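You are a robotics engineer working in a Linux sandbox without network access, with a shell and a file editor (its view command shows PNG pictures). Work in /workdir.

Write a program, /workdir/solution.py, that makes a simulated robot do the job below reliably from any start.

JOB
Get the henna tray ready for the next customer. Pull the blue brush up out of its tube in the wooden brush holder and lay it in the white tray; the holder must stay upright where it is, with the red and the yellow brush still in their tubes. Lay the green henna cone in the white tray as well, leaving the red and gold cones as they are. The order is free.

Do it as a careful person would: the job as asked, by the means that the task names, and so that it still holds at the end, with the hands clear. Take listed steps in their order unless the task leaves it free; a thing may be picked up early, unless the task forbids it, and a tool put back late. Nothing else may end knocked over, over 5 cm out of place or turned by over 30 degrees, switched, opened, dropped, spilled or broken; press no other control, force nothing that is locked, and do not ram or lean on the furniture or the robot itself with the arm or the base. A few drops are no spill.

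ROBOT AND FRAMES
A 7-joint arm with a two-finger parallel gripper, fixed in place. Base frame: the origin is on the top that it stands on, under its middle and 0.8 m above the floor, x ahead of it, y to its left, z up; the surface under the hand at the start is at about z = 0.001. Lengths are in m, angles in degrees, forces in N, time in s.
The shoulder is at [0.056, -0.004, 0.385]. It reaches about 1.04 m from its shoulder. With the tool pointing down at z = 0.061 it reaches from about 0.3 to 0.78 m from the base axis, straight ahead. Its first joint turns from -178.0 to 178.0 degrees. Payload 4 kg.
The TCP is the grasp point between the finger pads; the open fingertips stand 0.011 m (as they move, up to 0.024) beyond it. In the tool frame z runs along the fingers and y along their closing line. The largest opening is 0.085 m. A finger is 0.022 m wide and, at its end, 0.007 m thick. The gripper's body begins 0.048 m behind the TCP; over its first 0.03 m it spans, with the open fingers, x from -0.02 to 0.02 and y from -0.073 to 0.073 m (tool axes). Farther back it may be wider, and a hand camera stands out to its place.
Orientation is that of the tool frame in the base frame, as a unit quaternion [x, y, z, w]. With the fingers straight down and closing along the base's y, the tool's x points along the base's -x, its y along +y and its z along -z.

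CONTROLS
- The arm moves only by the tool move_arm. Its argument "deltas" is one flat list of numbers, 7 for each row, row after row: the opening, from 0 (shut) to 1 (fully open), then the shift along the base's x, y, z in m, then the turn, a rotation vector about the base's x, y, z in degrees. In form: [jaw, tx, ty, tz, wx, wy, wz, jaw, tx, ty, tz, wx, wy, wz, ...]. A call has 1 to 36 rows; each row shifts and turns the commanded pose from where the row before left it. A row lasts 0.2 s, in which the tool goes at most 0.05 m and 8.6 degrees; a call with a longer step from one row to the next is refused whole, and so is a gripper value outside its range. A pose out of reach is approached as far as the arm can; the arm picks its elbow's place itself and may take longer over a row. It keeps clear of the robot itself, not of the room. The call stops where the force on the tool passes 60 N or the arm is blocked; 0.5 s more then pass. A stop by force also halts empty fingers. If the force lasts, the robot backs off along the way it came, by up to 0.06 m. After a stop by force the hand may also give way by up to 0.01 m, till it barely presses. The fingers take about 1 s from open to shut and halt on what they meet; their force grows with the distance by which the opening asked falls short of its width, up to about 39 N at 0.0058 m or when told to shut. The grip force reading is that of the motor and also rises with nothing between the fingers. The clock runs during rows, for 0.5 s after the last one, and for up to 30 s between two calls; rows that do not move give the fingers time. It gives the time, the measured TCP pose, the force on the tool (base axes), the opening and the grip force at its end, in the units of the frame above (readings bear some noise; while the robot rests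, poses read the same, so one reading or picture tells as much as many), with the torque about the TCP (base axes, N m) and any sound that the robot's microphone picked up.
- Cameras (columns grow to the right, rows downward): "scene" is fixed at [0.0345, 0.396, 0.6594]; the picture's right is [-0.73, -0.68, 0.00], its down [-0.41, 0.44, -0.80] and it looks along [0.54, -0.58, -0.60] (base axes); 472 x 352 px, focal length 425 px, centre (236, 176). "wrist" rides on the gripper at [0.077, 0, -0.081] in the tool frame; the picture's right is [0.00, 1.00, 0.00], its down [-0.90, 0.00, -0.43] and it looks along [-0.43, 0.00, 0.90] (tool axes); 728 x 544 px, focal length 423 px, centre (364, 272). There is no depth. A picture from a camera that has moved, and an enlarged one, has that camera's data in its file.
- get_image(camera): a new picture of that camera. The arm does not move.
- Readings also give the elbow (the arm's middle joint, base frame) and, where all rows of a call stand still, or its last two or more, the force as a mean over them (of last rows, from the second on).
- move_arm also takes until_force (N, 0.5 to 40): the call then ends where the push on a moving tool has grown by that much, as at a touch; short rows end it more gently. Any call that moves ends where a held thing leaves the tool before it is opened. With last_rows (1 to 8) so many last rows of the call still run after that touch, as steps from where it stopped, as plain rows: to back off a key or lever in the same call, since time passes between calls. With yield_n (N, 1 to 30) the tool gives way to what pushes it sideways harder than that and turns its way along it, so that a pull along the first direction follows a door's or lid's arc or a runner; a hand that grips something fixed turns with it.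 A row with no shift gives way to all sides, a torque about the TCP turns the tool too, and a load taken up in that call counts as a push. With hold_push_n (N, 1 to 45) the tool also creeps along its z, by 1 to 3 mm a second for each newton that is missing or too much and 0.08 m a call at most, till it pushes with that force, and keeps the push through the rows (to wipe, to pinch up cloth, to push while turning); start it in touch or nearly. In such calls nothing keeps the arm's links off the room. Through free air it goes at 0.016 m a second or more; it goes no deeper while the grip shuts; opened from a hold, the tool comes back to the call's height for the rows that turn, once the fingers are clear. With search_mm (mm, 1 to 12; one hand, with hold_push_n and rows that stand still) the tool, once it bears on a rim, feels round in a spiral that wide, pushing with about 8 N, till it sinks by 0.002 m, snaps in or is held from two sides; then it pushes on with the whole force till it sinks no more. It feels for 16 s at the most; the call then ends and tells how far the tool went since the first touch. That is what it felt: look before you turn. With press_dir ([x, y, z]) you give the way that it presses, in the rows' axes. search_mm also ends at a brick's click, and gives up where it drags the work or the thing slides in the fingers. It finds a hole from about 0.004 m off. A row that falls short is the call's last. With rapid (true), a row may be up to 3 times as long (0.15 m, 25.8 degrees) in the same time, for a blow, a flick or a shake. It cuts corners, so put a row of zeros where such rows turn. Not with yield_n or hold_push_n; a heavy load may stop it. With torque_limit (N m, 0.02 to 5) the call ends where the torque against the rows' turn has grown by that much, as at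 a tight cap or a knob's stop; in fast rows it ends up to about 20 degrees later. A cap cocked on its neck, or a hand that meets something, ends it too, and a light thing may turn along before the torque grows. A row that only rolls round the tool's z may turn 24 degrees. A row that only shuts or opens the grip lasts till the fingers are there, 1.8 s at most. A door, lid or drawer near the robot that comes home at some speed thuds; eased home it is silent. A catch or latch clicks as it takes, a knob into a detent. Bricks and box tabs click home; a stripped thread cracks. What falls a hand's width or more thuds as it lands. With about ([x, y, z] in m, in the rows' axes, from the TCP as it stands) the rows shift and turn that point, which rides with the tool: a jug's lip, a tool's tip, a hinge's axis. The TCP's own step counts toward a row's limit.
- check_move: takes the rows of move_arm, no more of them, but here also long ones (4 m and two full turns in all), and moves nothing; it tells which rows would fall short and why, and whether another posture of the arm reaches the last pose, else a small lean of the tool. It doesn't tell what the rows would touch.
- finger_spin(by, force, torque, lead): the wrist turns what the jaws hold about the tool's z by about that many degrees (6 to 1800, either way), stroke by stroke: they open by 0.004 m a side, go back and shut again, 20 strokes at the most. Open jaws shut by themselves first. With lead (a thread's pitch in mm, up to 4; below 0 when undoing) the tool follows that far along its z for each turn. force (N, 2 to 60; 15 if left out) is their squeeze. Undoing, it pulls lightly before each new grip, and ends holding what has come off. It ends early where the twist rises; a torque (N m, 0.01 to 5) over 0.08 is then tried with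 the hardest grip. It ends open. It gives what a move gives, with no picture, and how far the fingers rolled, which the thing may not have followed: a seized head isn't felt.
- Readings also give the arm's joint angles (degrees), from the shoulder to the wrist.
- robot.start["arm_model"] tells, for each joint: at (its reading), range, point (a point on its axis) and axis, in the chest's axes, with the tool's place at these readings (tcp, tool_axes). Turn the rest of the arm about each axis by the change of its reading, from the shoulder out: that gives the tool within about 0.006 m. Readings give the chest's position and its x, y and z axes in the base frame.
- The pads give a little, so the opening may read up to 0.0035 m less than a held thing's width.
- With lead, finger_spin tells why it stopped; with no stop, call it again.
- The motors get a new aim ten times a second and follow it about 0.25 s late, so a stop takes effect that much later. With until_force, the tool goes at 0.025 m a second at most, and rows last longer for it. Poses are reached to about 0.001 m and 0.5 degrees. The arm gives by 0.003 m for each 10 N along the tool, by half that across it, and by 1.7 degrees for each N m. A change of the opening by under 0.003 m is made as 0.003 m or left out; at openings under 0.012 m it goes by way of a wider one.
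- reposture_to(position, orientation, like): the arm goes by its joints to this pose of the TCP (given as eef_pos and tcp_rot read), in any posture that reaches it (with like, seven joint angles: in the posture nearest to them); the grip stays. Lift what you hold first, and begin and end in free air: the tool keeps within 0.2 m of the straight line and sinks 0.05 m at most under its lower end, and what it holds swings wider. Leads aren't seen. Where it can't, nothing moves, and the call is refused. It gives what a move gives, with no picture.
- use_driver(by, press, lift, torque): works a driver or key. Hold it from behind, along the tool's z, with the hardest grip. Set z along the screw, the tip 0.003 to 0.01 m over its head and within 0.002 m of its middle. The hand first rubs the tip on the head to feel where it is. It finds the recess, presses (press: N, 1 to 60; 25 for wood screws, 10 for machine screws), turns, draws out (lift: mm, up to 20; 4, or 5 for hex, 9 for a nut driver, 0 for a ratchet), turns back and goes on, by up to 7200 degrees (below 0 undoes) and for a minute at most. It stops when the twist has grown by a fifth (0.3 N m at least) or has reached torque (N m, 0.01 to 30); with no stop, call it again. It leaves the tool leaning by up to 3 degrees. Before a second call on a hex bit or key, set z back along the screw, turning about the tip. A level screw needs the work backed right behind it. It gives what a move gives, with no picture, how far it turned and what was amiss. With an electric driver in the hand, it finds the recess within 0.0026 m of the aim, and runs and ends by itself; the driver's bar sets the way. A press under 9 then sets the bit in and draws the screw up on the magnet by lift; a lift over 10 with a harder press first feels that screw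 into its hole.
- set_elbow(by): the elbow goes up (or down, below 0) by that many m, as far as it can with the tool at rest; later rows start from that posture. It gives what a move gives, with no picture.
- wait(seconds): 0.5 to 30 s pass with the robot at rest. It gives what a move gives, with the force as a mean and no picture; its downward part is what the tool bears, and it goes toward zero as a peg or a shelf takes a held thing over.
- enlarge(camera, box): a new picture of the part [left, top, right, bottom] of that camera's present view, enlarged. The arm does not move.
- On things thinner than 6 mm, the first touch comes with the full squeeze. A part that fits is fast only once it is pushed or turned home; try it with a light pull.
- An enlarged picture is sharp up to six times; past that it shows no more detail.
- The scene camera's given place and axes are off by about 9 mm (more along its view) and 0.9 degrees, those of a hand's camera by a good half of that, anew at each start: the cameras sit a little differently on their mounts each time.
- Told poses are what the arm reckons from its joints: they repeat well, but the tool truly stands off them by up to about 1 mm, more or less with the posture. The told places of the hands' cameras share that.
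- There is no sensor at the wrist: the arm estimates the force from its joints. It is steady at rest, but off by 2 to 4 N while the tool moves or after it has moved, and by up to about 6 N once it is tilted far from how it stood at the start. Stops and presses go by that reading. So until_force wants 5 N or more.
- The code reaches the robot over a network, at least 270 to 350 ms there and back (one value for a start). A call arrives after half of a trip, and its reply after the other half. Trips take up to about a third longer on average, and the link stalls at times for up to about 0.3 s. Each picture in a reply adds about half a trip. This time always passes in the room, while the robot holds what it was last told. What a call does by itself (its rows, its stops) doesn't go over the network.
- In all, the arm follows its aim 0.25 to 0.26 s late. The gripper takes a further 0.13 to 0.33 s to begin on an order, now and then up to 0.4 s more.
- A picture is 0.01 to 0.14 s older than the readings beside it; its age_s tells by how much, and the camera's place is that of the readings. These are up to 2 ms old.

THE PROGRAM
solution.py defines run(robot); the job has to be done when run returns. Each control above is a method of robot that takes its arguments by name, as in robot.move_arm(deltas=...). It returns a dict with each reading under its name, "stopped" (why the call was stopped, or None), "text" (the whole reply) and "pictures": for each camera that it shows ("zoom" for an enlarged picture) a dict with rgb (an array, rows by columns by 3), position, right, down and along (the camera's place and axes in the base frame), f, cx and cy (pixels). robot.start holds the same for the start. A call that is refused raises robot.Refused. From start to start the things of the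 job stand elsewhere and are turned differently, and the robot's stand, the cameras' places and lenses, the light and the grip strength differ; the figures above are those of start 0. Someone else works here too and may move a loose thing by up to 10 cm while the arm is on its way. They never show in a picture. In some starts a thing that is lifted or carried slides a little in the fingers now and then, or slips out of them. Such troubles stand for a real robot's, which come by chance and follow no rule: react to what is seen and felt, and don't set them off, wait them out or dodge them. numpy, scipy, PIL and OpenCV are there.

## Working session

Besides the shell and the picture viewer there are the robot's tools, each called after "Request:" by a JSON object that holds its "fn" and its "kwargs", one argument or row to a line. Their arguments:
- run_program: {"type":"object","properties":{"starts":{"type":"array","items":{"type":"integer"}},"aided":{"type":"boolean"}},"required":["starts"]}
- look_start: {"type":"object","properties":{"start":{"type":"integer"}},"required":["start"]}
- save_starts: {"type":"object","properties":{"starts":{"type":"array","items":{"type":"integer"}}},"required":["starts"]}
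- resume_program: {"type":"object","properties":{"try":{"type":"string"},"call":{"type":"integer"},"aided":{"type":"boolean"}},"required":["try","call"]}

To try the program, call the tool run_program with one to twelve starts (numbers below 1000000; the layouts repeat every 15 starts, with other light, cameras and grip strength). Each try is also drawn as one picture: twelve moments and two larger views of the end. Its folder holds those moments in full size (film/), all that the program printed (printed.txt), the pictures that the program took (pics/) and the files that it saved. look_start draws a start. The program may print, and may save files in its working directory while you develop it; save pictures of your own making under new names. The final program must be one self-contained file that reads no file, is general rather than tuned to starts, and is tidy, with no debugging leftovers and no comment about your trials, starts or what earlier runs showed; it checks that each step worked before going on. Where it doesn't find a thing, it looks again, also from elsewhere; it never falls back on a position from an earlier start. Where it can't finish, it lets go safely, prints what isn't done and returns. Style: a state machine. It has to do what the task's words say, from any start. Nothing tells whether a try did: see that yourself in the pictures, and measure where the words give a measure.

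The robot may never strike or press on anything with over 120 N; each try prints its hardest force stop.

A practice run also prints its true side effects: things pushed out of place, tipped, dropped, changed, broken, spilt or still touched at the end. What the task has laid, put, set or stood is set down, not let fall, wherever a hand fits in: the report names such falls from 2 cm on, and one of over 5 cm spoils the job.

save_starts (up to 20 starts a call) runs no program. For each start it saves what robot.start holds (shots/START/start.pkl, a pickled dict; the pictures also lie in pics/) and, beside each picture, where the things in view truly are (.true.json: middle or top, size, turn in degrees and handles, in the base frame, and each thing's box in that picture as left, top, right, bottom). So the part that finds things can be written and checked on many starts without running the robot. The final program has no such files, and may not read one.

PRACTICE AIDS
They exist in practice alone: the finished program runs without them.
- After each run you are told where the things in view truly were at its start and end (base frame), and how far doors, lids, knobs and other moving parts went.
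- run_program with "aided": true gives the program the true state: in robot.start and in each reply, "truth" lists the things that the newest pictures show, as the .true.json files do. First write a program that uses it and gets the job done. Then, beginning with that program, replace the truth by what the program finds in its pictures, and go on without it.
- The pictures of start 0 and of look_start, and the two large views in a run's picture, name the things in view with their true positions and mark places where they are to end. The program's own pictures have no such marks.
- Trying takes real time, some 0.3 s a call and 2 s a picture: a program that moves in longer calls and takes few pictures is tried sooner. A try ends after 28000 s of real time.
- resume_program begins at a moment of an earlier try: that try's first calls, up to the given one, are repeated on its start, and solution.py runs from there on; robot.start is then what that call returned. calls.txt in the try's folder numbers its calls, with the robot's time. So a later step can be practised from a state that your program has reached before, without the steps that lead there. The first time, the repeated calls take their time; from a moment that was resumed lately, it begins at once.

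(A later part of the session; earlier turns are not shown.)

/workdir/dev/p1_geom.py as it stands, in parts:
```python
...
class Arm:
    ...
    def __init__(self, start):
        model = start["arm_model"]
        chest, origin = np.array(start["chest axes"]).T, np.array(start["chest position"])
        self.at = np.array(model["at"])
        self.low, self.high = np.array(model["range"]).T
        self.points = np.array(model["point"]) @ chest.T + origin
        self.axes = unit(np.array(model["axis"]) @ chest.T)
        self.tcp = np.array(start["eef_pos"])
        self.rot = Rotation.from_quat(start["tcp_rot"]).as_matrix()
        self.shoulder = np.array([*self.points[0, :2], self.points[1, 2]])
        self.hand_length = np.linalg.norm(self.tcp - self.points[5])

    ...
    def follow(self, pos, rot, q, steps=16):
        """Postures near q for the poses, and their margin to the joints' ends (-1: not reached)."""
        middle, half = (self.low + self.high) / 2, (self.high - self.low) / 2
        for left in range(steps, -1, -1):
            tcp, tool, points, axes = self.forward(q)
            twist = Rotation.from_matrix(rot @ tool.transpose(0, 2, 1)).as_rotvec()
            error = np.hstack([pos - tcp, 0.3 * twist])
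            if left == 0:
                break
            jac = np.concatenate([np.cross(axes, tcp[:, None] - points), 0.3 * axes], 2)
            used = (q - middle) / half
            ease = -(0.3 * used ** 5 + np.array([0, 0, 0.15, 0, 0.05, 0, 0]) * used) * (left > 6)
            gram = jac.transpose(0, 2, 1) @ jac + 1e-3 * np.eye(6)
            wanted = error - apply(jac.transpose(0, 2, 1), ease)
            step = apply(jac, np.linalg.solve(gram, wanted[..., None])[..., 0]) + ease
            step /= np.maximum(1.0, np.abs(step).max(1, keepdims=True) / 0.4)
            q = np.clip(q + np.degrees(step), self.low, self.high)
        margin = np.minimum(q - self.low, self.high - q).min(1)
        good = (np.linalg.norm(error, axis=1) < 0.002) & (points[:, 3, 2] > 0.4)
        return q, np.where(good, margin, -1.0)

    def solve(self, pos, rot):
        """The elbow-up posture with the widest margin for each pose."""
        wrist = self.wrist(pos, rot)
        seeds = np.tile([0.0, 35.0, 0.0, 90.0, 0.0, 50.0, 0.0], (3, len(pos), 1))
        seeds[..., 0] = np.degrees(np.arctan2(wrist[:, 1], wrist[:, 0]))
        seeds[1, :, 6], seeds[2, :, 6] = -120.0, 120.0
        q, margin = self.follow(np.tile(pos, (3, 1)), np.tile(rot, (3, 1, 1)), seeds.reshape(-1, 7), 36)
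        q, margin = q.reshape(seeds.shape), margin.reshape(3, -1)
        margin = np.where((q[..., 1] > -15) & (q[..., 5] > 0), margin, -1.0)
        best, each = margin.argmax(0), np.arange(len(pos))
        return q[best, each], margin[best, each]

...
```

```bash
cd /workdir && python3 - <<'E'
s=open('dev/p1_geom.py').read()
s=s.replace("""        self.low, self.high = np.array(model["range"]).T
""","""        # Within these bounds the elbow stays up and the wrist does not fold over.
        self.low = np.maximum(np.array(model["range"])[:, 0], (-120, -35, -90, 0, -115, 5, -180))
        self.high = np.minimum(np.array(model["range"])[:, 1], (120, 180, 90, 180, 115, 180, 180))
""")
s=s.replace("""        margin = np.where((q[..., 1] > -15) & (q[..., 5] > 0), margin, -1.0)
""","")
s=s.replace("""ease = -(0.3 * used ** 5 + np.array([0, 0, 0.15, 0, 0.05, 0, 0]) * used) * (left > 6)""","""ease = -(0.3 * used ** 5 + np.array([0, 0, 0.1, 0, 0.02, 0, 0]) * used) * (left > 6)""")
open('dev/p1_geom.py','w').write(s)
E
cd dev && python3 t2.py | grep -E "^(0|4|8|11|14) " ; cd ..; cat dev/p1_geom.py dev/p3_plan.py dev/truthworld.py dev/exp1.py dev/exp3.py > solution.py
```

```text
0 cone 0.2s c=0.32 slant=80 side=-1 s=0.040 gap=0.019 [ -3.  54. -14.  79.  16.  55.  11.] | 0.6s c=0.65 z=[0.019 0.01 ] tilt=10 [-13.  68.   4.  46. -14.  61. -66.]
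0 brush 0.6s c=1.74 slant=55 side=1 s=0.039 gap=0.009 [-24.  40.  -3. 132. -89.  46. -13.] | 0.6s c=1.66 z=[ 0.039 -0.008] tilt=21 [  4.  74.  15.  35.   4.  63. -90.]
4 cone 0.4s c=2.63 slant=80 side=1 s=0.024 gap=0.007 [ -5.  56. -22.  78.  15.  52. 104.] | 0.6s c=0.10 z=[ 0.022 -0.012] tilt=4 [  -7.   56.   18.   75.  -24.   51. -107.]
4 brush 0.8s c=1.56 slant=25 side=1 s=0.035 gap=0.015 [  1.  49.  -9.  75.  -9.  77. -50.] | 0.4s c=1.25 z=[ 0.042 -0.022] tilt=43 [-59.  64. -28.  82. -29.  39. 110.]
8 cone 0.2s c=0.49 slant=100 side=1 s=0.044 gap=0.041 [ -6.  41.  -7. 115.  33.  33.  43.] | 0.4s c=0.32 z=[0.017 0.008] tilt=14 [-15.  69.   6.  44. -21.  67. -88.]
8 brush 0.5s c=0.87 slant=45 side=1 s=0.037 gap=0.011 [ 39.  63.  10.  68.   3. 101.  15.] | 0.5s c=0.99 z=[0.032 0.003] tilt=35 [-33.  74. -10.  43. -28.  62.  96.]
11 cone 0.2s c=0.26 slant=80 side=1 s=0.040 gap=0.050 [ 20.  44.  26. 108. -21.  35. -91.] | 0.5s c=0.10 z=[0.017 0.008] tilt=6 [-14.  65.  -4.  52.  -3.  63.  94.]
11 brush 0.6s c=1.56 slant=25 side=1 s=0.035 gap=0.015 [ 12.  51.  -8.  71. -13.  77. -60.] | 0.4s c=2.26 z=[ 0.046 -0.034] tilt=37 [  15.   76.   21.   34.   18.   75. -100.]
14 cone 0.2s c=0.35 slant=100 side=-1 s=0.044 gap=0.034 [  52.   47.   50.  127.  -55.   50. -156.] | 0.4s c=0.15 z=[0.014 0.016] tilt=9 [  14.   58.   45.   86.  -40.   63. -142.]
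14 brush 0.6s c=1.37 slant=35 side=1 s=0.036 gap=0.010 [51. 58. -2. 67. -3. 97. -6.] | 0.4s c=1.78 z=[ 0.049 -0.046] tilt=21 [  -0.   69.   36.   46.  -22.   90. -144.]
```

Request:
{"fn": "run_program", "kwargs": {
  "starts": [0,1,2,3,4,5,6,7,8,10,11,12],
  "aided": true
}}

```text
start 0: the program ran to its end; ended at 106 s after 46 calls; force stops 0; side effects: none; picture: runs/006_start0/film.png
truly, at the start (base frame, m): blue dye brush middle [0.484, 0.135, 0.097], turned -45.0 degrees; henna cone tray top [0.782, -0.168, 0.006], turned 78.0 degrees; henna cone middle [0.577, 0.017, 0.01], turned -63.0 degrees; red dye brush middle [0.438, 0.181, 0.097], turned -45.0 degrees; yellow dye brush middle [0.53, 0.089, 0.097], turned -45.0 degrees; brush stand middle [0.479, 0.129, 0.037], turned -45.0 degrees; price stand middle [0.486, -0.358, 0.05], turned 135.0 degrees
truly, at the end (base frame, m): blue dye brush middle [0.792, -0.125, 0.011], turned 18.0 degrees; henna cone tray top [0.782, -0.168, 0.006], turned 78.0 degrees; henna cone middle [0.73, -0.185, 0.016], turned 169.0 degrees; red dye brush middle [0.438, 0.181, 0.097], turned -45.0 degrees; yellow dye brush middle [0.53, 0.089, 0.097], turned -45.0 degrees; brush stand middle [0.479, 0.129, 0.037], turned -45.0 degrees
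.0, -180.0]}
grip t 71.1 [0.4586, 0.0851, 0.1903] F [0.6, 2.2, -0.9] w 0.0315 0.1 [-28.1, 40.3, -7.6, 132.3, -88.5, 43.0, -12.9] None {'mean force': [0.59, 2.17, -0.88], "joints allow a turn about the tool's z of": [160.0, -180.0]}
glide t 74.8 [0.4833, 0.1313, 0.1443] F [0.5, 0.9, 0.0] w 0.0315 0.0 [-19.9, 49.0, -9.2, 130.1, -105.0, 41.2, -1.6] None {"joints allow a turn about the tool's z of": [250.0, -180.0]}
grip t 76.8 [0.4834, 0.1314, 0.1442] F [0.5, 0.9, 0.0] w 0.0108 38.4 [-19.9, 49.0, -9.2, 130.1, -105.1, 41.2, -1.6] None {'mean force': [0.54, 0.91, 0.04], "joints allow a turn about the tool's z of": [250.0, -180.0]}
glide t 79.5 [0.4863, 0.1351, 0.231] F [1.8, 2.1, -1.6] w 0.0108 38.6 [-21.0, 33.9, -11.6, 129.2, -88.8, 39.3, -26.2] None {"joints allow a turn about the tool's z of": [150.0, -200.0]}
   CHANGED brush up blue dye brush [0.484 0.135 0.097] -> [0.487 0.138 0.184] -45.0 7
lay 0.7613431286938811
route 2
swing [  6.  60.  12.  31.  13.  83. -74.] t 87.4 [0.7776, -0.0814, 0.314] F [-0.3, 3.2, 0.9] w 0.0108 38.5 [6.7, 60.1, 13.5, 30.2, 12.3, 83.0, -73.4] None {}
swing [  9.  70.  16.  46.  10.  59. -81.] t 89.7 [0.7779, -0.0812, 0.1142] F [-0.1, 2.8, 1.6] w 0.0108 38.9 [9.2, 70.2, 16.9, 45.9, 9.9, 58.9, -80.8] None {}
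   CHANGED brush lay entry blue dye brush [0.487 0.138 0.184] -> [ 0.792 -0.125  0.097] 16.0 80
lower t 94.2 [0.7768, -0.0819, 0.0339] F [-0.7, 3.3, 3.5] w 0.0108 38.9 [9.5, 77.6, 17.8, 44.9, 9.5, 53.3, -83.7] None {"joints allow a turn about the tool's z of": [110.0, -280.0]}
   CHANGED brush lay blue dye brush [ 0.792 -0.125  0.097] -> [ 0.791 -0.126  0.02 ] 17.0 84
grip t 96.4 [0.7767, -0.0819, 0.0338] F [-0.7, 2.6, 1.9] w 0.0252 0.1 [9.4, 77.5, 17.7, 44.9, 9.4, 53.3, -83.6] None {'mean force': [-0.65, 2.61, 2.03], "joints allow a turn about the tool's z of": [110.0, -280.0]}
glide t 98.1 [0.7765, -0.0811, 0.1038] F [0.8, 1.2, -0.9] w 0.0252 0.1 [9.6, 70.9, 17.6, 46.6, 9.4, 57.7, -81.1] None {"joints allow a turn about the tool's z of": [110.0, -270.0]}
   CHANGED brush left blue dye brush [ 0.791 -0.126  0.02 ] -> [ 0.792 -0.125  0.011] 18.0 91
grip t 100.9 [0.7767, -0.0813, 0.1035] F [0.9, 1.6, 0.0] w 0.0852 0.1 [9.6, 71.0, 17.7, 46.5, 9.4, 57.8, -81.2] None {'mean force': [0.96, 1.55, 0.02], "joints allow a turn about the tool's z of": [110.0, -270.0]}
route 1
swing [-26.  22. -10.  66.  -2.  79. -18.] t 105.1 [0.5793, -0.1536, 0.4866] F [3.0, -1.1, 2.2] w 0.0852 0.1 [-24.6, 22.3, -7.2, 65.8, -3.1, 78.9, -17.6] None {}

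start 1: the program ran to its end; ended at 44 s after 20 calls; force stops 0; side effects: henna cone was dropped, not set down; henna cone was let fall 9 cm into its place; picture: runs/006_start1/film.png
truly, at the start (base frame, m): blue dye brush middle [0.46, 0.234, 0.097], turned -45.0 degrees; henna cone tray top [0.774, -0.125, 0.006], turned 117.0 degrees; henna cone middle [0.465, 0.115, 0.01], turned -139.0 degrees; red dye brush middle [0.414, 0.28, 0.097], turned -45.0 degrees; yellow dye brush middle [0.506, 0.188, 0.097], turned -45.0 degrees; brush stand middle [0.455, 0.229, 0.037], turned -45.0 degrees; price stand middle [0.462, -0.259, 0.05], turned 135.0 degrees; henna cone tray middle [0.774, -0.125, 0.015], turned 117.0 degrees; henna cone middle [0.822, -0.217, 0.016], turned 116.0 degrees
truly, at the end (base frame, m): blue dye brush middle [0.46, 0.234, 0.097], turned -45.0 degrees; henna cone tray top [0.774, -0.125, 0.006], turned 117.0 degrees; henna cone middle [0.511, 0.056, 0.01], turned -145.0 degrees; red dye brush middle [0.414, 0.28, 0.097], turned -45.0 degrees; yellow dye brush middle [0.506, 0.188, 0.097], turned -45.0 degrees; brush stand middle [0.455, 0.229, 0.037], turned -45.0 degrees; price stand middle [0.462, -0.259, 0.05], turned 135.0 degrees; henna cone tray middle [0.774, -0.125, 0.015], turned 117.0 degrees; butterfly design book middle [0.236, 0.363, 0.007], turned 136.0 degrees
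, 74.8, 70.6] None {}
swing [-26.  22. -10.  66.  -2.  79. -18.] t 21.8 [0.5799, -0.1521, 0.4859] F [-1.1, -0.6, 0.0] w 0.0853 0.1 [-24.6, 22.1, -7.4, 66.3, -3.2, 78.4, -17.3] None {}
grasp 0.4396595565825206 [-0.9848  0.      0.1736]
grip t 23.7 [0.5797, -0.1522, 0.4861] F [-1.0, -0.7, 0.0] w 0.0853 0.0 [-24.6, 22.0, -7.4, 66.3, -3.2, 78.4, -17.3] None {'mean force': [-1.07, -0.66, 0.03], "joints allow a turn about the tool's z of": [170.0, -230.0]}
route 1
swing [ 19.  35.  18. 102. -20.  50. -39.] t 26.7 [0.4902, 0.0847, 0.1955] F [-0.3, -1.5, 0.0] w 0.0853 0.0 [18.9, 35.2, 17.4, 102.3, -20.0, 49.4, -39.3] None {}
glide t 28.8 [0.486, 0.0917, 0.1173] F [-0.6, -0.7, 0.5] w 0.0853 0.0 [17.2, 43.5, 13.7, 105.4, -24.3, 38.2, -36.3] None {"joints allow a turn about the tool's z of": [170.0, -290.0]}
grip t 31.3 [0.4859, 0.0917, 0.117] F [-0.7, -0.7, 0.3] w 0.0463 0.0 [17.2, 43.5, 13.6, 105.5, -24.3, 38.0, -36.2] None {'mean force': [-0.57, -0.78, 0.3], "joints allow a turn about the tool's z of": [170.0, -290.0]}
glide t 35.7 [0.4893, 0.0872, 0.0272] F [-2.1, -0.3, 0.0] w 0.0463 0.0 [13.5, 54.7, 8.8, 104.7, -27.8, 27.2, -31.8] None {"joints allow a turn about the tool's z of": [180.0, -290.0]}
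grip t 37.7 [0.4893, 0.0871, 0.0272] F [-2.1, -0.6, 0.3] w 0.0209 43.0 [13.5, 54.7, 8.8, 104.7, -27.8, 27.2, -31.8] None {'mean force': [-2.08, -0.5, 0.24], "joints allow a turn about the tool's z of": [180.0, -290.0]}
glide t 39.9 [0.4895, 0.0879, 0.0877] F [-1.4, -1.8, -1.1] w 0.0209 42.9 [15.9, 47.2, 12.2, 105.2, -25.2, 34.5, -34.7] None {"joints allow a turn about the tool's z of": [170.0, -290.0]}
   CHANGED cone up henna cone [0.465 0.115 0.01 ] -> [0.464 0.115 0.07 ] -140.0 1
lay 0.09472476581524594
route 2
swing [ 16.  40.  12. 104. -19.  42. -40.] t 42.8 [0.4892, 0.0878, 0.1474] F [-0.5, -1.7, -0.7] w 0.0 35.0 [15.9, 39.9, 12.0, 104.2, -19.1, 41.7, -40.6] the held thing left the tool; the commanded pose is now the measured one {}
time: 42.8
eef_pos: [0.4892, 0.0878, 0.1474]
tcp_rot: [0.909, -0.414, -0.049, -0.02]
contact_force: [-0.5, -1.7, -0.7]
ft_torque: [0.21, -0.1, -0.1]
gripper_width: 0.0
gripper_force: 35.0
joint angles: [15.9, 39.9, 12.0, 104.2, -19.1, 41.7, -40.6]
elbow: [0.3218, 0.0691, 0.7069]
chest position: [0.0, 0.0, 0.3848]
chest axes: [[1.0, 0.0, 0.0], [0.0, 1.0, 0.0], [0.0, 0.0, 1.0]]
stopped: the held thing left the tool; the commanded pose is now the measured one
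   CHANGED lost henna cone [0.464 0.115 0.07 ] -> [0.511 0.056 0.01 ] -145.0 0

start 2: the program ran to its end; ended at 47 s after 20 calls; force stops 0; side effects: none; picture: runs/006_start2/film.png
truly, at the start (base frame, m): blue dye brush middle [0.448, 0.171, 0.097], turned -45.0 degrees; henna cone tray top [0.767, -0.168, 0.006], turned 47.0 degrees; henna cone middle [0.655, 0.011, 0.01], turned 136.0 degrees; red dye brush middle [0.402, 0.217, 0.097], turned -45.0 degrees; yellow dye brush middle [0.494, 0.125, 0.097], turned -45.0 degrees; brush stand middle [0.443, 0.165, 0.037], turned -45.0 degrees; price stand middle [0.45, -0.322, 0.05], turned 135.0 degrees; henna cone middle [0.675, -0.267, 0.016], turned 48.0 degrees; henna cone middle [0.697, -0.245, 0.016], turned 46.0 degrees
truly, at the end (base frame, m): blue dye brush middle [0.448, 0.171, 0.097], turned -45.0 degrees; henna cone tray top [0.767, -0.168, 0.006], turned 47.0 degrees; henna cone middle [0.748, -0.119, 0.009], turned -58.0 degrees; red dye brush middle [0.402, 0.217, 0.097], turned -45.0 degrees; yellow dye brush middle [0.494, 0.125, 0.097], turned -45.0 degrees; brush stand middle [0.443, 0.165, 0.037], turned -45.0 degrees; henna cone tray middle [0.767, -0.168, 0.015], turned 47.0 degrees; henna cone middle [0.697, -0.245, 0.016], turned 46.0 degrees; henna cone middle [0.675, -0.267, 0.016], turned 48.0 degrees; price stand middle [0.45, -0.322, 0.05], turned 135.0 degrees
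 [-42.8, -8.0, -2.5, 102.9, -30.1, 74.7, 70.2] None {}
swing [-26.  22. -10.  66.  -2.  79. -18.] t 21.8 [0.5798, -0.1522, 0.4864] F [0.3, -1.7, -3.1] w 0.0851 0.1 [-24.4, 22.2, -7.0, 65.9, -3.5, 78.9, -17.3] None {}
grasp 0.0 [ 1. -0.  0.]
grip t 23.7 [0.5796, -0.152, 0.4866] F [0.5, -1.7, -2.8] w 0.0851 0.0 [-24.4, 22.2, -7.0, 66.0, -3.5, 78.8, -17.3] None {'mean force': [0.51, -1.66, -2.86], "joints allow a turn about the tool's z of": [170.0, -230.0]}
route 1
swing [ -5.  51. -12.  68.  13.  65.  37.] t 27.6 [0.644, -0.0005, 0.1962] F [-0.3, -0.1, -1.5] w 0.0851 0.0 [-5.0, 50.8, -12.6, 68.3, 13.4, 64.9, 36.6] None {}
glide t 30.2 [0.6403, -0.0041, 0.1159] F [-0.3, 1.5, -1.4] w 0.0851 0.1 [-4.5, 56.7, -11.1, 72.2, 14.9, 55.3, 35.1] None {"joints allow a turn about the tool's z of": [250.0, -160.0]}
grip t 32.8 [0.6403, -0.0037, 0.1164] F [-0.7, 2.0, -0.9] w 0.0464 0.1 [-4.5, 56.7, -11.1, 72.3, 14.9, 55.2, 35.1] None {'mean force': [-0.73, 1.88, -0.9], "joints allow a turn about the tool's z of": [250.0, -160.0]}
glide t 37.3 [0.636, -0.0081, 0.0254] F [-0.4, 1.2, -1.1] w 0.0464 0.1 [-4.6, 65.0, -9.8, 73.1, 15.9, 46.0, 34.6] None {"joints allow a turn about the tool's z of": [260.0, -170.0]}
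grip t 39.3 [0.6361, -0.008, 0.0257] F [-0.6, 1.1, -0.9] w 0.0191 41.6 [-4.6, 65.0, -9.8, 73.2, 15.9, 46.0, 34.6] None {'mean force': [-0.32, 1.06, -1.05], "joints allow a turn about the tool's z of": [260.0, -170.0]}
glide t 41.7 [0.6363, -0.0084, 0.0864] F [0.2, -0.2, -2.1] w 0.0191 41.8 [-5.2, 59.0, -10.9, 73.7, 15.1, 51.5, 35.4] None {"joints allow a turn about the tool's z of": [260.0, -170.0]}
   CHANGED cone up henna cone [0.655 0.011 0.01 ] -> [0.652 0.008 0.052] 136.0 28
lay 0.44834793287202135
route 2
swing [-12.  67.   3.  36.  -4.  77.  60.] t 45.7 [0.7403, -0.1407, 0.1703] F [0.7, 0.4, -2.5] w 0.0 33.4 [-11.7, 66.5, 2.0, 36.9, -2.8, 76.2, 60.0] the held thing left the tool; the commanded pose is now the measured one {}
time: 45.7
eef_pos: [0.7403, -0.1407, 0.1703]
tcp_rot: [0.917, 0.398, 0.008, -0.003]
contact_force: [0.7, 0.4, -2.5]
ft_torque: [0.09, 0.08, 0.14]
gripper_width: 0.0
gripper_force: 33.4
joint angles: [-11.7, 66.5, 2.0, 36.9, -2.8, 76.2, 60.0]
elbow: [0.4371, -0.083, 0.5521]
chest position: [0.0001, 0.0001, 0.3848]
chest axes: [[1.0, 0.0, 0.0], [0.0, 1.0, 0.0], [0.0, 0.0, 1.0]]
stopped: the held thing left the tool; the commanded pose is now the measured one
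   CHANGED lost henna cone [0.652 0.008 0.052] -> [ 0.748 -0.119  0.009] -58.0 120

start 3: the program ran to its end; ended at 40 s after 18 calls; force stops 0; side effects: none; picture: runs/006_start3/film.png
truly, at the start (base frame, m): blue dye brush middle [0.34, 0.185, 0.097], turned -45.0 degrees; henna cone tray top [0.663, -0.095, 0.006], turned 78.0 degrees; henna cone middle [0.488, 0.166, 0.01], turned 65.0 degrees; red dye brush middle [0.294, 0.231, 0.097], turned -45.0 degrees; yellow dye brush middle [0.386, 0.139, 0.097], turned -45.0 degrees; brush stand middle [0.335, 0.18, 0.037], turned -45.0 degrees; henna cone middle [0.643, -0.196, 0.016], turned 77.0 degrees; henna cone middle [0.636, -0.227, 0.016], turned 79.0 degrees; henna cone tray middle [0.663, -0.095, 0.015], turned 78.0 degrees; price stand middle [0.342, -0.308, 0.05], turned 135.0 degrees
truly, at the end (base frame, m): blue dye brush middle [0.34, 0.185, 0.097], turned -45.0 degrees; henna cone middle [0.489, 0.167, 0.01], turned 65.0 degrees; red dye brush middle [0.294, 0.231, 0.097], turned -45.0 degrees; yellow dye brush middle [0.386, 0.139, 0.097], turned -45.0 degrees; brush stand middle [0.335, 0.18, 0.037], turned -45.0 degrees; henna cone tray middle [0.663, -0.095, 0.015], turned 78.0 degrees; butterfly design book middle [0.116, 0.314, 0.007], turned 136.0 degrees; henna cone middle [0.643, -0.196, 0.016], turned 77.0 degrees; henna cone middle [0.636, -0.227, 0.016], turned 79.0 degrees
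, -2.0, 104.3, -1.2, 71.5, 45.8] None {}
swing [-45.  -8.  -4. 103. -31.  75.  71.] t 16.1 [0.3969, -0.0874, 0.5104] F [-1.6, 1.2, -1.7] w 0.0853 0.0 [-41.5, -8.3, -1.2, 103.2, -30.1, 74.4, 70.3] None {}
swing [-26.  22. -10.  66.  -2.  79. -18.] t 22.0 [0.5802, -0.1526, 0.4862] F [-0.3, 0.5, -1.6] w 0.0853 0.1 [-24.7, 22.2, -7.7, 66.0, -3.0, 78.6, -17.5] None {}
grasp 0.16000000000000003 [ 0.9848 -0.     -0.1736]
grip t 23.9 [0.5801, -0.1526, 0.4863] F [-0.3, 0.4, -1.6] w 0.0853 0.0 [-24.7, 22.2, -7.7, 66.0, -3.0, 78.6, -17.5] None {'mean force': [-0.24, 0.39, -1.56], "joints allow a turn about the tool's z of": [170.0, -230.0]}
route 1
swing [ 23.  41.  12.  91. -19.  61. -27.] t 27.0 [0.4878, 0.166, 0.1948] F [-0.2, -0.1, 0.0] w 0.0853 0.0 [22.1, 40.9, 11.4, 90.9, -18.2, 60.8, -27.1] None {}
glide t 29.1 [0.4706, 0.1738, 0.1174] F [0.0, -0.2, 0.7] w 0.0853 0.1 [22.2, 47.5, 9.2, 95.8, -20.6, 49.8, -25.1] None {"joints allow a turn about the tool's z of": [180.0, -270.0]}
grip t 31.3 [0.4705, 0.1738, 0.1176] F [-0.2, -0.4, 0.6] w 0.0462 0.0 [22.2, 47.5, 9.2, 95.9, -20.7, 49.7, -25.1] None {'mean force': [-0.17, -0.36, 0.54], "joints allow a turn about the tool's z of": [180.0, -270.0]}
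glide t 35.7 [0.4661, 0.1767, 0.0278] F [-0.6, -0.4, 0.0] w 0.0462 0.1 [20.9, 57.7, 6.3, 96.1, -23.3, 39.3, -22.3] None {"joints allow a turn about the tool's z of": [180.0, -270.0]}
grip t 37.9 [0.4681, 0.1766, 0.0336] F [-1.3, -0.6, 10.1] w 0.0136 24.9 [21.0, 57.0, 6.4, 96.1, -23.2, 39.7, -22.4] None {'mean force': [-0.88, -0.59, 5.71], "joints allow a turn about the tool's z of": [180.0, -270.0]}
glide t 39.0 [0.4655, 0.1763, 0.0533] F [0.1, -0.5, -1.9] w 0.0 16.9 [21.3, 54.5, 7.0, 96.8, -22.6, 41.7, -23.1] stopped in row 3: the held thing left the tool; the commanded pose is now the measured one {"joints allow a turn about the tool's z of": [180.0, -270.0], 'stopped in row 3': 'the held thing left the tool; the commanded pose is now the measured one'}
time: 39.0
eef_pos: [0.4655, 0.1763, 0.0533]
tcp_rot: [0.969, -0.215, -0.117, -0.026]
contact_force: [0.1, -0.5, -1.9]
ft_torque: [0.11, 0.06, -0.17]
gripper_width: 0.0
gripper_force: 16.9
joint angles: [21.3, 54.5, 7.0, 96.8, -22.6, 41.7, -23.1]
elbow: [0.382, 0.12, 0.6281]
joints allow a turn about the tool's z of: [180.0, -270.0]
chest position: [-0.0001, 0.0, 0.385]
chest axes: [[1.0, 0.0, 0.0], [0.0, 1.0, 0.0], [0.0, 0.0, 1.0]]
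stopped in row 3: the held thing left the tool; the commanded pose is now the measured one

start 4: the program crashed; ended at 1392 s after 1973 calls; force stops 0; side effects: none; picture: runs/006_start4/film.png
truly, at the start (base frame, m): blue dye brush middle [0.482, 0.137, 0.097], turned -45.0 degrees; henna cone tray top [0.668, -0.174, 0.006], turned -139.0 degrees; henna cone middle [0.589, 0.128, 0.01], turned -148.0 degrees; red dye brush middle [0.436, 0.183, 0.097], turned -45.0 degrees; yellow dye brush middle [0.528, 0.091, 0.097], turned -45.0 degrees; brush stand middle [0.477, 0.132, 0.037], turned -45.0 degrees; henna cone tray middle [0.668, -0.174, 0.015], turned -139.0 degrees; henna cone middle [0.745, -0.105, 0.016], turned -140.0 degrees; henna cone middle [0.769, -0.085, 0.016], turned -138.0 degrees; price stand middle [0.484, -0.356, 0.05], turned 135.0 degrees
truly, at the end (base frame, m): blue dye brush middle [0.482, 0.137, 0.097], turned -45.0 degrees; henna cone tray top [0.668, -0.174, 0.006], turned -139.0 degrees; henna cone middle [0.589, 0.128, 0.01], turned -148.0 degrees; red dye brush middle [0.436, 0.183, 0.097], turned -45.0 degrees; yellow dye brush middle [0.528, 0.091, 0.097], turned -45.0 degrees; brush stand middle [0.477, 0.132, 0.037], turned -45.0 degrees
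=s.robot.reposture_to(position=p[0].tolist(),orientation=Rotation.from_matrix(R[0]).as_quat().tolist(),like=q.tolist()); s.rep(f'swing {q.round()}')
                                                                                                                                              ^^^^^^^^^^^
    return array2string(a, max_line_width, precision, suppress_small, ' ', "")
    return _array2string(a, options, separator, prefix)
    return f(self, *args, **kwargs)
    format_function = _get_format_function(data, **options)
    return formatdict['float']()
           ~~~~~~~~~~~~~~~~~~~^^
    'float': lambda: FloatingFormat(
                     ~~~~~~~~~~~~~~^
        data, precision, floatmode, suppress, sign, legacy=legacy),
        ^^^^^^^^^^^^^^^^^^^^^^^^^^^^^^^^^^^^^^^^^^^^^^^^^^^^^^^^^^
    self.fillFormat(data)
    ~~~~~~~~~~~~~~~^^^^^^
    max_val = np.max(abs_non_zero)
    return _wrapreduction(a, np.maximum, 'max', axis, None, out,
                          keepdims=keepdims, initial=initial, where=where)
RecursionError: maximum recursion depth exceeded

start 5: the program ran to its end; ended at 48 s after 18 calls; force stops 0; side effects: none; picture: runs/006_start5/film.png
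truly, at the start (base frame, m): blue dye brush middle [0.471, 0.147, 0.097], turned -45.0 degrees; henna cone tray top [0.738, -0.164, 0.006], turned -43.0 degrees; henna cone middle [0.464, -0.022, 0.01], turned -71.0 degrees; red dye brush middle [0.425, 0.193, 0.097], turned -45.0 degrees; yellow dye brush middle [0.517, 0.101, 0.097], turned -45.0 degrees; brush stand middle [0.466, 0.142, 0.037], turned -45.0 degrees; henna cone middle [0.64, -0.072, 0.016], turned -42.0 degrees; henna cone middle [0.662, -0.094, 0.016], turned -44.0 degrees; price stand middle [0.473, -0.346, 0.05], turned 135.0 degrees; henna cone tray middle [0.738, -0.164, 0.015], turned -43.0 degrees
truly, at the end (base frame, m): blue dye brush middle [0.471, 0.147, 0.097], turned -45.0 degrees; henna cone tray top [0.738, -0.164, 0.006], turned -43.0 degrees; henna cone middle [0.523, -0.056, 0.01], turned -74.0 degrees; red dye brush middle [0.425, 0.193, 0.097], turned -45.0 degrees; yellow dye brush middle [0.517, 0.101, 0.097], turned -45.0 degrees; brush stand middle [0.466, 0.142, 0.037], turned -45.0 degrees; henna cone middle [0.64, -0.072, 0.016], turned -42.0 degrees; henna cone middle [0.662, -0.094, 0.016], turned -44.0 degrees; henna cone tray middle [0.738, -0.164, 0.015], turned -43.0 degrees; price stand middle [0.473, -0.346, 0.05], turned 135.0 degrees; butterfly design book middle [0.247, 0.277, 0.007], turned 136.0 degrees
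77.6, -141.2] None {"joints allow a turn about the tool's z of": [60.0, -360.0]}
swing [ 23. -15.  -2. 104.  -2.  72.  47.] t 11.5 [0.3328, 0.1418, 0.5045] F [0.3, 0.6, 1.6] w 0.0851 0.0 [23.5, -14.8, -1.9, 103.8, -1.7, 72.0, 46.2] None {}
swing [-45.  -8.  -4. 103. -31.  75.  71.] t 16.0 [0.3981, -0.0866, 0.5103] F [0.0, 1.1, 0.1] w 0.0851 0.1 [-41.5, -8.1, -1.4, 103.0, -30.1, 74.4, 70.1] None {}
swing [-26.  22. -10.  66.  -2.  79. -18.] t 21.9 [0.58, -0.1533, 0.4865] F [0.3, 0.0, 0.9] w 0.0851 0.0 [-25.2, 22.3, -8.0, 65.8, -3.1, 78.8, -17.4] None {}
grasp 0.0240509520952184 [ 1. -0.  0.]
grip t 23.9 [0.5799, -0.1533, 0.4866] F [0.2, -0.2, 0.9] w 0.0851 0.0 [-25.2, 22.3, -8.0, 65.9, -3.1, 78.8, -17.4] None {'mean force': [0.32, -0.08, 0.98], "joints allow a turn about the tool's z of": [170.0, -230.0]}
route 1
swing [-41.  45. -59. 111.  51.  50. 155.] t 33.7 [0.4791, -0.0168, 0.196] F [-0.4, -0.3, 1.0] w 0.0851 0.0 [-41.6, 45.1, -59.5, 111.0, 50.8, 50.5, 155.2] None {}
glide t 36.0 [0.4837, -0.0153, 0.116] F [-0.3, 0.0, 0.6] w 0.0851 0.0 [-35.3, 52.3, -49.3, 113.3, 62.0, 41.1, 146.6] None {"joints allow a turn about the tool's z of": [360.0, -40.0]}
grip t 38.3 [0.4837, -0.0155, 0.1164] F [0.2, 0.5, 1.0] w 0.0464 0.1 [-35.2, 52.4, -49.5, 112.8, 61.4, 41.8, 147.1] None {'mean force': [0.08, 0.53, 0.99], "joints allow a turn about the tool's z of": [360.0, -40.0]}
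glide t 42.7 [0.4891, -0.0128, 0.0263] F [-1.6, -1.2, 1.4] w 0.0464 0.0 [-28.1, 61.2, -37.7, 112.5, 76.4, 31.7, 134.6] None {"joints allow a turn about the tool's z of": [360.0, -40.0]}
grip t 44.7 [0.4891, -0.0129, 0.0266] F [-1.6, -1.4, 1.3] w 0.0 23.6 [-28.1, 61.1, -37.7, 112.5, 76.4, 31.7, 134.5] None {'mean force': [-1.42, -1.27, 1.48], "joints allow a turn about the tool's z of": [360.0, -40.0]}
glide t 47.0 [0.4895, -0.013, 0.0869] F [-1.9, -0.2, -0.6] w 0.0 23.7 [-32.1, 54.9, -44.9, 112.9, 66.2, 37.6, 143.0] None {"joints allow a turn about the tool's z of": [360.0, -40.0]}
   CHANGED cone up henna cone [ 0.464 -0.022  0.01 ] -> [ 0.523 -0.056  0.01 ] -74.0 0
time: 47.0
eef_pos: [0.4895, -0.013, 0.0869]
tcp_rot: [-0.165, 0.986, 0.004, 0.034]
contact_force: [-1.9, -0.2, -0.6]
ft_torque: [0.02, -0.21, 0.1]
gripper_width: 0.0
gripper_force: 23.7
joint angles: [-32.1, 54.9, -44.9, 112.9, 66.2, 37.6, 143.0]
elbow: [0.346, -0.1881, 0.63]
joints allow a turn about the tool's z of: [360.0, -40.0]
chest position: [-0.0, 0.0, 0.3848]
chest axes: [[1.0, 0.0, 0.0], [0.0, 1.0, 0.0], [0.0, 0.0, 1.0]]

start 6: the program crashed; ended at 1310 s after 1973 calls; force stops 0; side effects: none; picture: runs/006_start6/film.png
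truly, at the start (base frame, m): blue dye brush middle [0.455, 0.163, 0.097], turned -45.0 degrees; henna cone tray top [0.69, -0.119, 0.006], turned 36.0 degrees; henna cone middle [0.412, -0.045, 0.01], turned -145.0 degrees; red dye brush middle [0.41, 0.209, 0.097], turned -45.0 degrees; yellow dye brush middle [0.501, 0.117, 0.097], turned -45.0 degrees; brush stand middle [0.45, 0.158, 0.037], turned -45.0 degrees; henna cone middle [0.607, -0.18, 0.016], turned 35.0 degrees; henna cone middle [0.581, -0.198, 0.016], turned 37.0 degrees; henna cone tray middle [0.69, -0.119, 0.015], turned 36.0 degrees; price stand middle [0.458, -0.33, 0.05], turned 135.0 degrees
truly, at the end (base frame, m): blue dye brush middle [0.455, 0.163, 0.097], turned -45.0 degrees; henna cone tray top [0.69, -0.119, 0.006], turned 36.0 degrees; henna cone middle [0.412, -0.045, 0.01], turned -145.0 degrees; red dye brush middle [0.41, 0.209, 0.097], turned -45.0 degrees; yellow dye brush middle [0.501, 0.117, 0.097], turned -45.0 degrees; brush stand middle [0.45, 0.158, 0.037], turned -45.0 degrees
=s.robot.reposture_to(position=p[0].tolist(),orientation=Rotation.from_matrix(R[0]).as_quat().tolist(),like=q.tolist()); s.rep(f'swing {q.round()}')
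                                                                                                                                              ^^^^^^^^^^^
    return array2string(a, max_line_width, precision, suppress_small, ' ', "")
    return _array2string(a, options, separator, prefix)
    return f(self, *args, **kwargs)
    format_function = _get_format_function(data, **options)
    return formatdict['float']()
           ~~~~~~~~~~~~~~~~~~~^^
    'float': lambda: FloatingFormat(
                     ~~~~~~~~~~~~~~^
        data, precision, floatmode, suppress, sign, legacy=legacy),
        ^^^^^^^^^^^^^^^^^^^^^^^^^^^^^^^^^^^^^^^^^^^^^^^^^^^^^^^^^^
    self.fillFormat(data)
    ~~~~~~~~~~~~~~~^^^^^^
    max_val = np.max(abs_non_zero)
    return _wrapreduction(a, np.maximum, 'max', axis, None, out,
                          keepdims=keepdims, initial=initial, where=where)
RecursionError: maximum recursion depth exceeded

start 7: the program ran to its end; ended at 46 s after 18 calls; force stops 0; side effects: none; picture: runs/006_start7/film.png
truly, at the start (base frame, m): blue dye brush middle [0.423, 0.195, 0.097], turned -45.0 degrees; henna cone tray top [0.672, -0.224, 0.006], turned -46.0 degrees; henna cone middle [0.618, 0.157, 0.01], turned 75.0 degrees; red dye brush middle [0.377, 0.241, 0.097], turned -45.0 degrees; yellow dye brush middle [0.469, 0.149, 0.097], turned -45.0 degrees; brush stand middle [0.418, 0.19, 0.037], turned -45.0 degrees; henna cone middle [0.579, -0.127, 0.016], turned -45.0 degrees; henna cone middle [0.6, -0.15, 0.016], turned -47.0 degrees; henna cone tray middle [0.672, -0.224, 0.015], turned -46.0 degrees; price stand middle [0.425, -0.298, 0.05], turned 135.0 degrees
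truly, at the end (base frame, m): blue dye brush middle [0.423, 0.195, 0.097], turned -45.0 degrees; henna cone tray top [0.672, -0.224, 0.006], turned -46.0 degrees; henna cone middle [0.551, 0.176, 0.01], turned 71.0 degrees; red dye brush middle [0.377, 0.241, 0.097], turned -45.0 degrees; yellow dye brush middle [0.469, 0.149, 0.097], turned -45.0 degrees; brush stand middle [0.418, 0.19, 0.037], turned -45.0 degrees; henna cone middle [0.579, -0.127, 0.016], turned -45.0 degrees; henna cone middle [0.6, -0.15, 0.016], turned -47.0 degrees; henna cone tray middle [0.672, -0.224, 0.015], turned -46.0 degrees; butterfly design book middle [0.199, 0.325, 0.007], turned 136.0 degrees
45.4] None {}
swing [-45.  -8.  -4. 103. -31.  75.  71.] t 16.1 [0.3973, -0.087, 0.5105] F [0.5, 0.1, -0.5] w 0.0852 0.0 [-42.5, -8.0, -2.2, 102.8, -30.2, 74.8, 70.2] None {}
swing [-26.  22. -10.  66.  -2.  79. -18.] t 22.1 [0.5795, -0.1522, 0.4867] F [-0.1, 0.5, 0.0] w 0.0852 0.1 [-24.6, 22.1, -7.3, 66.0, -3.3, 78.8, -17.4] None {}
grasp 0.0 [-1. -0.  0.]
grip t 24.0 [0.5794, -0.1522, 0.4869] F [-0.1, 0.5, 0.0] w 0.0852 0.0 [-24.6, 22.1, -7.3, 66.0, -3.3, 78.7, -17.4] None {'mean force': [-0.1, 0.44, 0.0], "joints allow a turn about the tool's z of": [170.0, -230.0]}
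route 1
swing [ -1.  53. -34.  72.  27.  66. 131.] t 32.5 [0.6022, 0.1613, 0.1963] F [1.9, -2.2, -0.9] w 0.0852 0.1 [-1.0, 53.0, -34.0, 71.8, 26.7, 66.3, 131.1] None {}
glide t 34.8 [0.5975, 0.1619, 0.1158] F [0.9, -1.9, 0.6] w 0.0852 0.0 [-0.2, 58.9, -31.5, 75.8, 29.8, 56.7, 128.8] None {"joints allow a turn about the tool's z of": [360.0, -60.0]}
grip t 37.1 [0.5977, 0.1618, 0.1164] F [0.7, -2.0, 0.4] w 0.0464 0.2 [-0.2, 58.9, -31.5, 75.9, 29.8, 56.7, 128.8] None {'mean force': [0.76, -1.96, 0.44], "joints allow a turn about the tool's z of": [360.0, -60.0]}
glide t 41.6 [0.5927, 0.1646, 0.0259] F [1.1, -0.7, -0.1] w 0.0464 0.0 [1.6, 67.0, -28.1, 76.7, 33.1, 47.7, 126.0] None {"joints allow a turn about the tool's z of": [360.0, -60.0]}
grip t 43.6 [0.5949, 0.1647, 0.0308] F [1.3, -0.7, 6.4] w 0.0 25.2 [1.4, 66.5, -28.3, 76.7, 32.9, 47.9, 126.1] None {'mean force': [1.1, -0.5, 3.46], "joints allow a turn about the tool's z of": [360.0, -60.0]}
glide t 45.0 [0.5932, 0.164, 0.0546] F [1.6, -0.3, 0.3] w 0.0 28.6 [0.9, 64.1, -29.2, 77.3, 32.2, 50.0, 126.4] stopped in row 3: the held thing left the tool; the commanded pose is now the measured one {"joints allow a turn about the tool's z of": [360.0, -60.0], 'stopped in row 3': 'the held thing left the tool; the commanded pose is now the measured one'}
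   CHANGED cone up henna cone [0.618 0.157 0.01 ] -> [0.551 0.176 0.01 ] 71.0 0
time: 45.0
eef_pos: [0.5932, 0.164, 0.0546]
tcp_rot: [0.135, 0.99, 0.005, -0.032]
contact_force: [1.6, -0.3, 0.3]
ft_torque: [0.18, 0.29, -0.19]
gripper_width: 0.0
gripper_force: 28.6
joint angles: [0.9, 64.1, -29.2, 77.3, 32.2, 50.0, 126.4]
elbow: [0.4369, -0.0002, 0.5711]
joints allow a turn about the tool's z of: [360.0, -60.0]
chest position: [0.0, -0.0, 0.3848]
chest axes: [[1.0, 0.0, 0.0], [0.0, 1.0, 0.0], [0.0, 0.0, 1.0]]
stopped in row 3: the held thing left the tool; the commanded pose is now the measured one

start 8: the program crashed; ended at 1326 s after 1974 calls; force stops 0; side effects: none; picture: runs/006_start8/film.png
truly, at the start (base frame, m): blue dye brush middle [0.349, 0.123, 0.097], turned -45.0 degrees; henna cone tray top [0.756, -0.186, 0.006], turned 67.0 degrees; henna cone middle [0.443, -0.062, 0.01], turned 161.0 degrees; red dye brush middle [0.303, 0.169, 0.097], turned -45.0 degrees; yellow dye brush middle [0.395, 0.077, 0.097], turned -45.0 degrees; brush stand middle [0.344, 0.117, 0.037], turned -45.0 degrees; butterfly design book middle [0.124, 0.252, 0.007], turned 136.0 degrees
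truly, at the end (base frame, m): blue dye brush middle [0.349, 0.123, 0.097], turned -45.0 degrees; henna cone tray top [0.756, -0.186, 0.006], turned 67.0 degrees; henna cone middle [0.443, -0.062, 0.01], turned 161.0 degrees; red dye brush middle [0.303, 0.169, 0.097], turned -45.0 degrees; yellow dye brush middle [0.395, 0.077, 0.097], turned -45.0 degrees; brush stand middle [0.344, 0.117, 0.037], turned -45.0 degrees
=s.robot.reposture_to(position=p[0].tolist(),orientation=Rotation.from_matrix(R[0]).as_quat().tolist(),like=q.tolist()); s.rep(f'swing {q.round()}')
                                                                                                                                              ^^^^^^^^^^^
    return array2string(a, max_line_width, precision, suppress_small, ' ', "")
    return _array2string(a, options, separator, prefix)
    return f(self, *args, **kwargs)
    format_function = _get_format_function(data, **options)
    return formatdict['float']()
           ~~~~~~~~~~~~~~~~~~~^^
    'float': lambda: FloatingFormat(
                     ~~~~~~~~~~~~~~^
        data, precision, floatmode, suppress, sign, legacy=legacy),
        ^^^^^^^^^^^^^^^^^^^^^^^^^^^^^^^^^^^^^^^^^^^^^^^^^^^^^^^^^^
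    self.fillFormat(data)
    ~~~~~~~~~~~~~~~^^^^^^
    max_val = np.max(abs_non_zero)
    return _wrapreduction(a, np.maximum, 'max', axis, None, out,
                          keepdims=keepdims, initial=initial, where=where)
RecursionError: maximum recursion depth exceeded

start 10: the program ran to its end; ended at 38 s after 18 calls; force stops 0; side effects: none; picture: runs/006_start10/film.png
truly, at the start (base frame, m): blue dye brush middle [0.349, 0.123, 0.097], turned -45.0 degrees; henna cone tray top [0.575, -0.226, 0.006], turned 135.0 degrees; henna cone middle [0.416, 0.228, 0.01], turned 40.0 degrees; red dye brush middle [0.303, 0.169, 0.097], turned -45.0 degrees; yellow dye brush middle [0.395, 0.077, 0.097], turned -45.0 degrees; brush stand middle [0.344, 0.118, 0.037], turned -45.0 degrees; butterfly design book middle [0.125, 0.252, 0.007], turned 136.0 degrees
truly, at the end (base frame, m): blue dye brush middle [0.349, 0.123, 0.097], turned -45.0 degrees; henna cone tray top [0.575, -0.226, 0.006], turned 135.0 degrees; henna cone middle [0.416, 0.23, 0.01], turned 40.0 degrees; red dye brush middle [0.303, 0.169, 0.097], turned -45.0 degrees; yellow dye brush middle [0.395, 0.077, 0.097], turned -45.0 degrees; brush stand middle [0.344, 0.118, 0.037], turned -45.0 degrees; butterfly design book middle [0.125, 0.252, 0.007], turned 136.0 degrees
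, 104.0, -2.2, 71.8, 47.2] None {}
swing [-45.  -8.  -4. 103. -31.  75.  71.] t 12.0 [0.3982, -0.0867, 0.5106] F [-2.1, -0.2, 2.2] w 0.0853 0.1 [-42.4, -8.1, -2.1, 102.9, -30.3, 74.6, 70.2] None {}
swing [-26.  22. -10.  66.  -2.  79. -18.] t 18.1 [0.58, -0.1523, 0.4865] F [-2.0, 1.0, 2.0] w 0.0853 0.2 [-24.6, 22.2, -7.2, 66.0, -3.5, 78.7, -17.3] None {}
grasp 0.2776182478150251 [ 0.9848 -0.     -0.1736]
grip t 20.2 [0.5799, -0.1523, 0.4867] F [-1.9, 0.9, 2.0] w 0.0853 0.1 [-24.6, 22.1, -7.2, 66.0, -3.5, 78.7, -17.3] None {'mean force': [-1.93, 0.94, 1.96], "joints allow a turn about the tool's z of": [170.0, -230.0]}
route 1
swing [ 28.  34.   7. 106. -23.  47. -55.] t 23.7 [0.4156, 0.228, 0.1954] F [-1.1, -0.5, -0.3] w 0.0853 0.1 [27.4, 33.6, 6.4, 106.1, -22.9, 47.1, -55.1] None {}
glide t 26.3 [0.404, 0.2429, 0.1175] F [-0.3, 0.9, -1.6] w 0.0853 0.2 [27.3, 42.5, 2.9, 109.4, -27.4, 34.8, -51.9] None {"joints allow a turn about the tool's z of": [150.0, -310.0]}
grip t 28.7 [0.404, 0.243, 0.1174] F [-0.4, 0.7, -1.6] w 0.0463 0.1 [27.3, 42.5, 2.9, 109.4, -27.4, 34.8, -51.9] None {'mean force': [-0.43, 0.81, -1.59], "joints allow a turn about the tool's z of": [150.0, -310.0]}
glide t 33.2 [0.3997, 0.2458, 0.028] F [-0.8, 0.2, -0.1] w 0.0463 0.1 [24.5, 54.5, -2.1, 109.0, -30.9, 23.0, -46.4] None {"joints allow a turn about the tool's z of": [160.0, -310.0]}
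grip t 35.3 [0.4012, 0.2463, 0.0334] F [-0.2, -2.6, 11.2] w 0.0136 24.9 [24.8, 53.7, -1.7, 109.0, -30.7, 23.7, -46.8] None {'mean force': [-0.39, -1.3, 4.88], "joints allow a turn about the tool's z of": [160.0, -310.0]}
glide t 36.7 [0.3991, 0.2462, 0.0511] F [-0.2, -0.5, -0.5] w 0.0 19.7 [25.5, 51.2, -0.8, 109.6, -30.2, 25.8, -47.7] stopped in row 3: the held thing left the tool; the commanded pose is now the measured one {"joints allow a turn about the tool's z of": [160.0, -310.0], 'stopped in row 3': 'the held thing left the tool; the commanded pose is now the measured one'}
time: 36.7
eef_pos: [0.3991, 0.2462, 0.0511]
tcp_rot: [0.901, -0.418, -0.108, -0.049]
contact_force: [-0.2, -0.5, -0.5]
ft_torque: [0.13, 0.02, -0.12]
gripper_width: 0.0
gripper_force: 19.7
joint angles: [25.5, 51.2, -0.8, 109.6, -30.2, 25.8, -47.7]
elbow: [0.3579, 0.136, 0.649]
joints allow a turn about the tool's z of: [160.0, -310.0]
chest position: [-0.0001, -0.0, 0.3848]
chest axes: [[1.0, 0.0, 0.0], [0.0, 1.0, 0.0], [0.0, 0.0, 1.0]]
stopped in row 3: the held thing left the tool; the commanded pose is now the measured one

start 11: the program ran to its end; ended at 44 s after 18 calls; force stops 0; side effects: none; picture: runs/006_start11/film.png
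truly, at the start (base frame, m): blue dye brush middle [0.478, 0.252, 0.097], turned -45.0 degrees; henna cone tray top [0.745, -0.131, 0.006], turned 80.0 degrees; henna cone middle [0.484, -0.029, 0.01], turned -18.0 degrees; red dye brush middle [0.432, 0.298, 0.097], turned -45.0 degrees; yellow dye brush middle [0.524, 0.206, 0.097], turned -45.0 degrees; brush stand middle [0.473, 0.247, 0.037], turned -45.0 degrees; price stand middle [0.48, -0.241, 0.05], turned 135.0 degrees; henna cone middle [0.728, -0.234, 0.016], turned 79.0 degrees; henna cone middle [0.721, -0.264, 0.016], turned 81.0 degrees; henna cone tray middle [0.745, -0.131, 0.015], turned 80.0 degrees
truly, at the end (base frame, m): blue dye brush middle [0.478, 0.252, 0.097], turned -45.0 degrees; henna cone tray top [0.745, -0.131, 0.006], turned 80.0 degrees; henna cone middle [0.487, -0.024, 0.01], turned -19.0 degrees; red dye brush middle [0.432, 0.298, 0.097], turned -45.0 degrees; yellow dye brush middle [0.524, 0.206, 0.097], turned -45.0 degrees; brush stand middle [0.473, 0.247, 0.037], turned -45.0 degrees; price stand middle [0.48, -0.241, 0.05], turned 135.0 degrees; henna cone tray middle [0.745, -0.131, 0.015], turned 80.0 degrees; henna cone middle [0.728, -0.234, 0.016], turned 79.0 degrees; henna cone middle [0.721, -0.264, 0.016], turned 81.0 degrees
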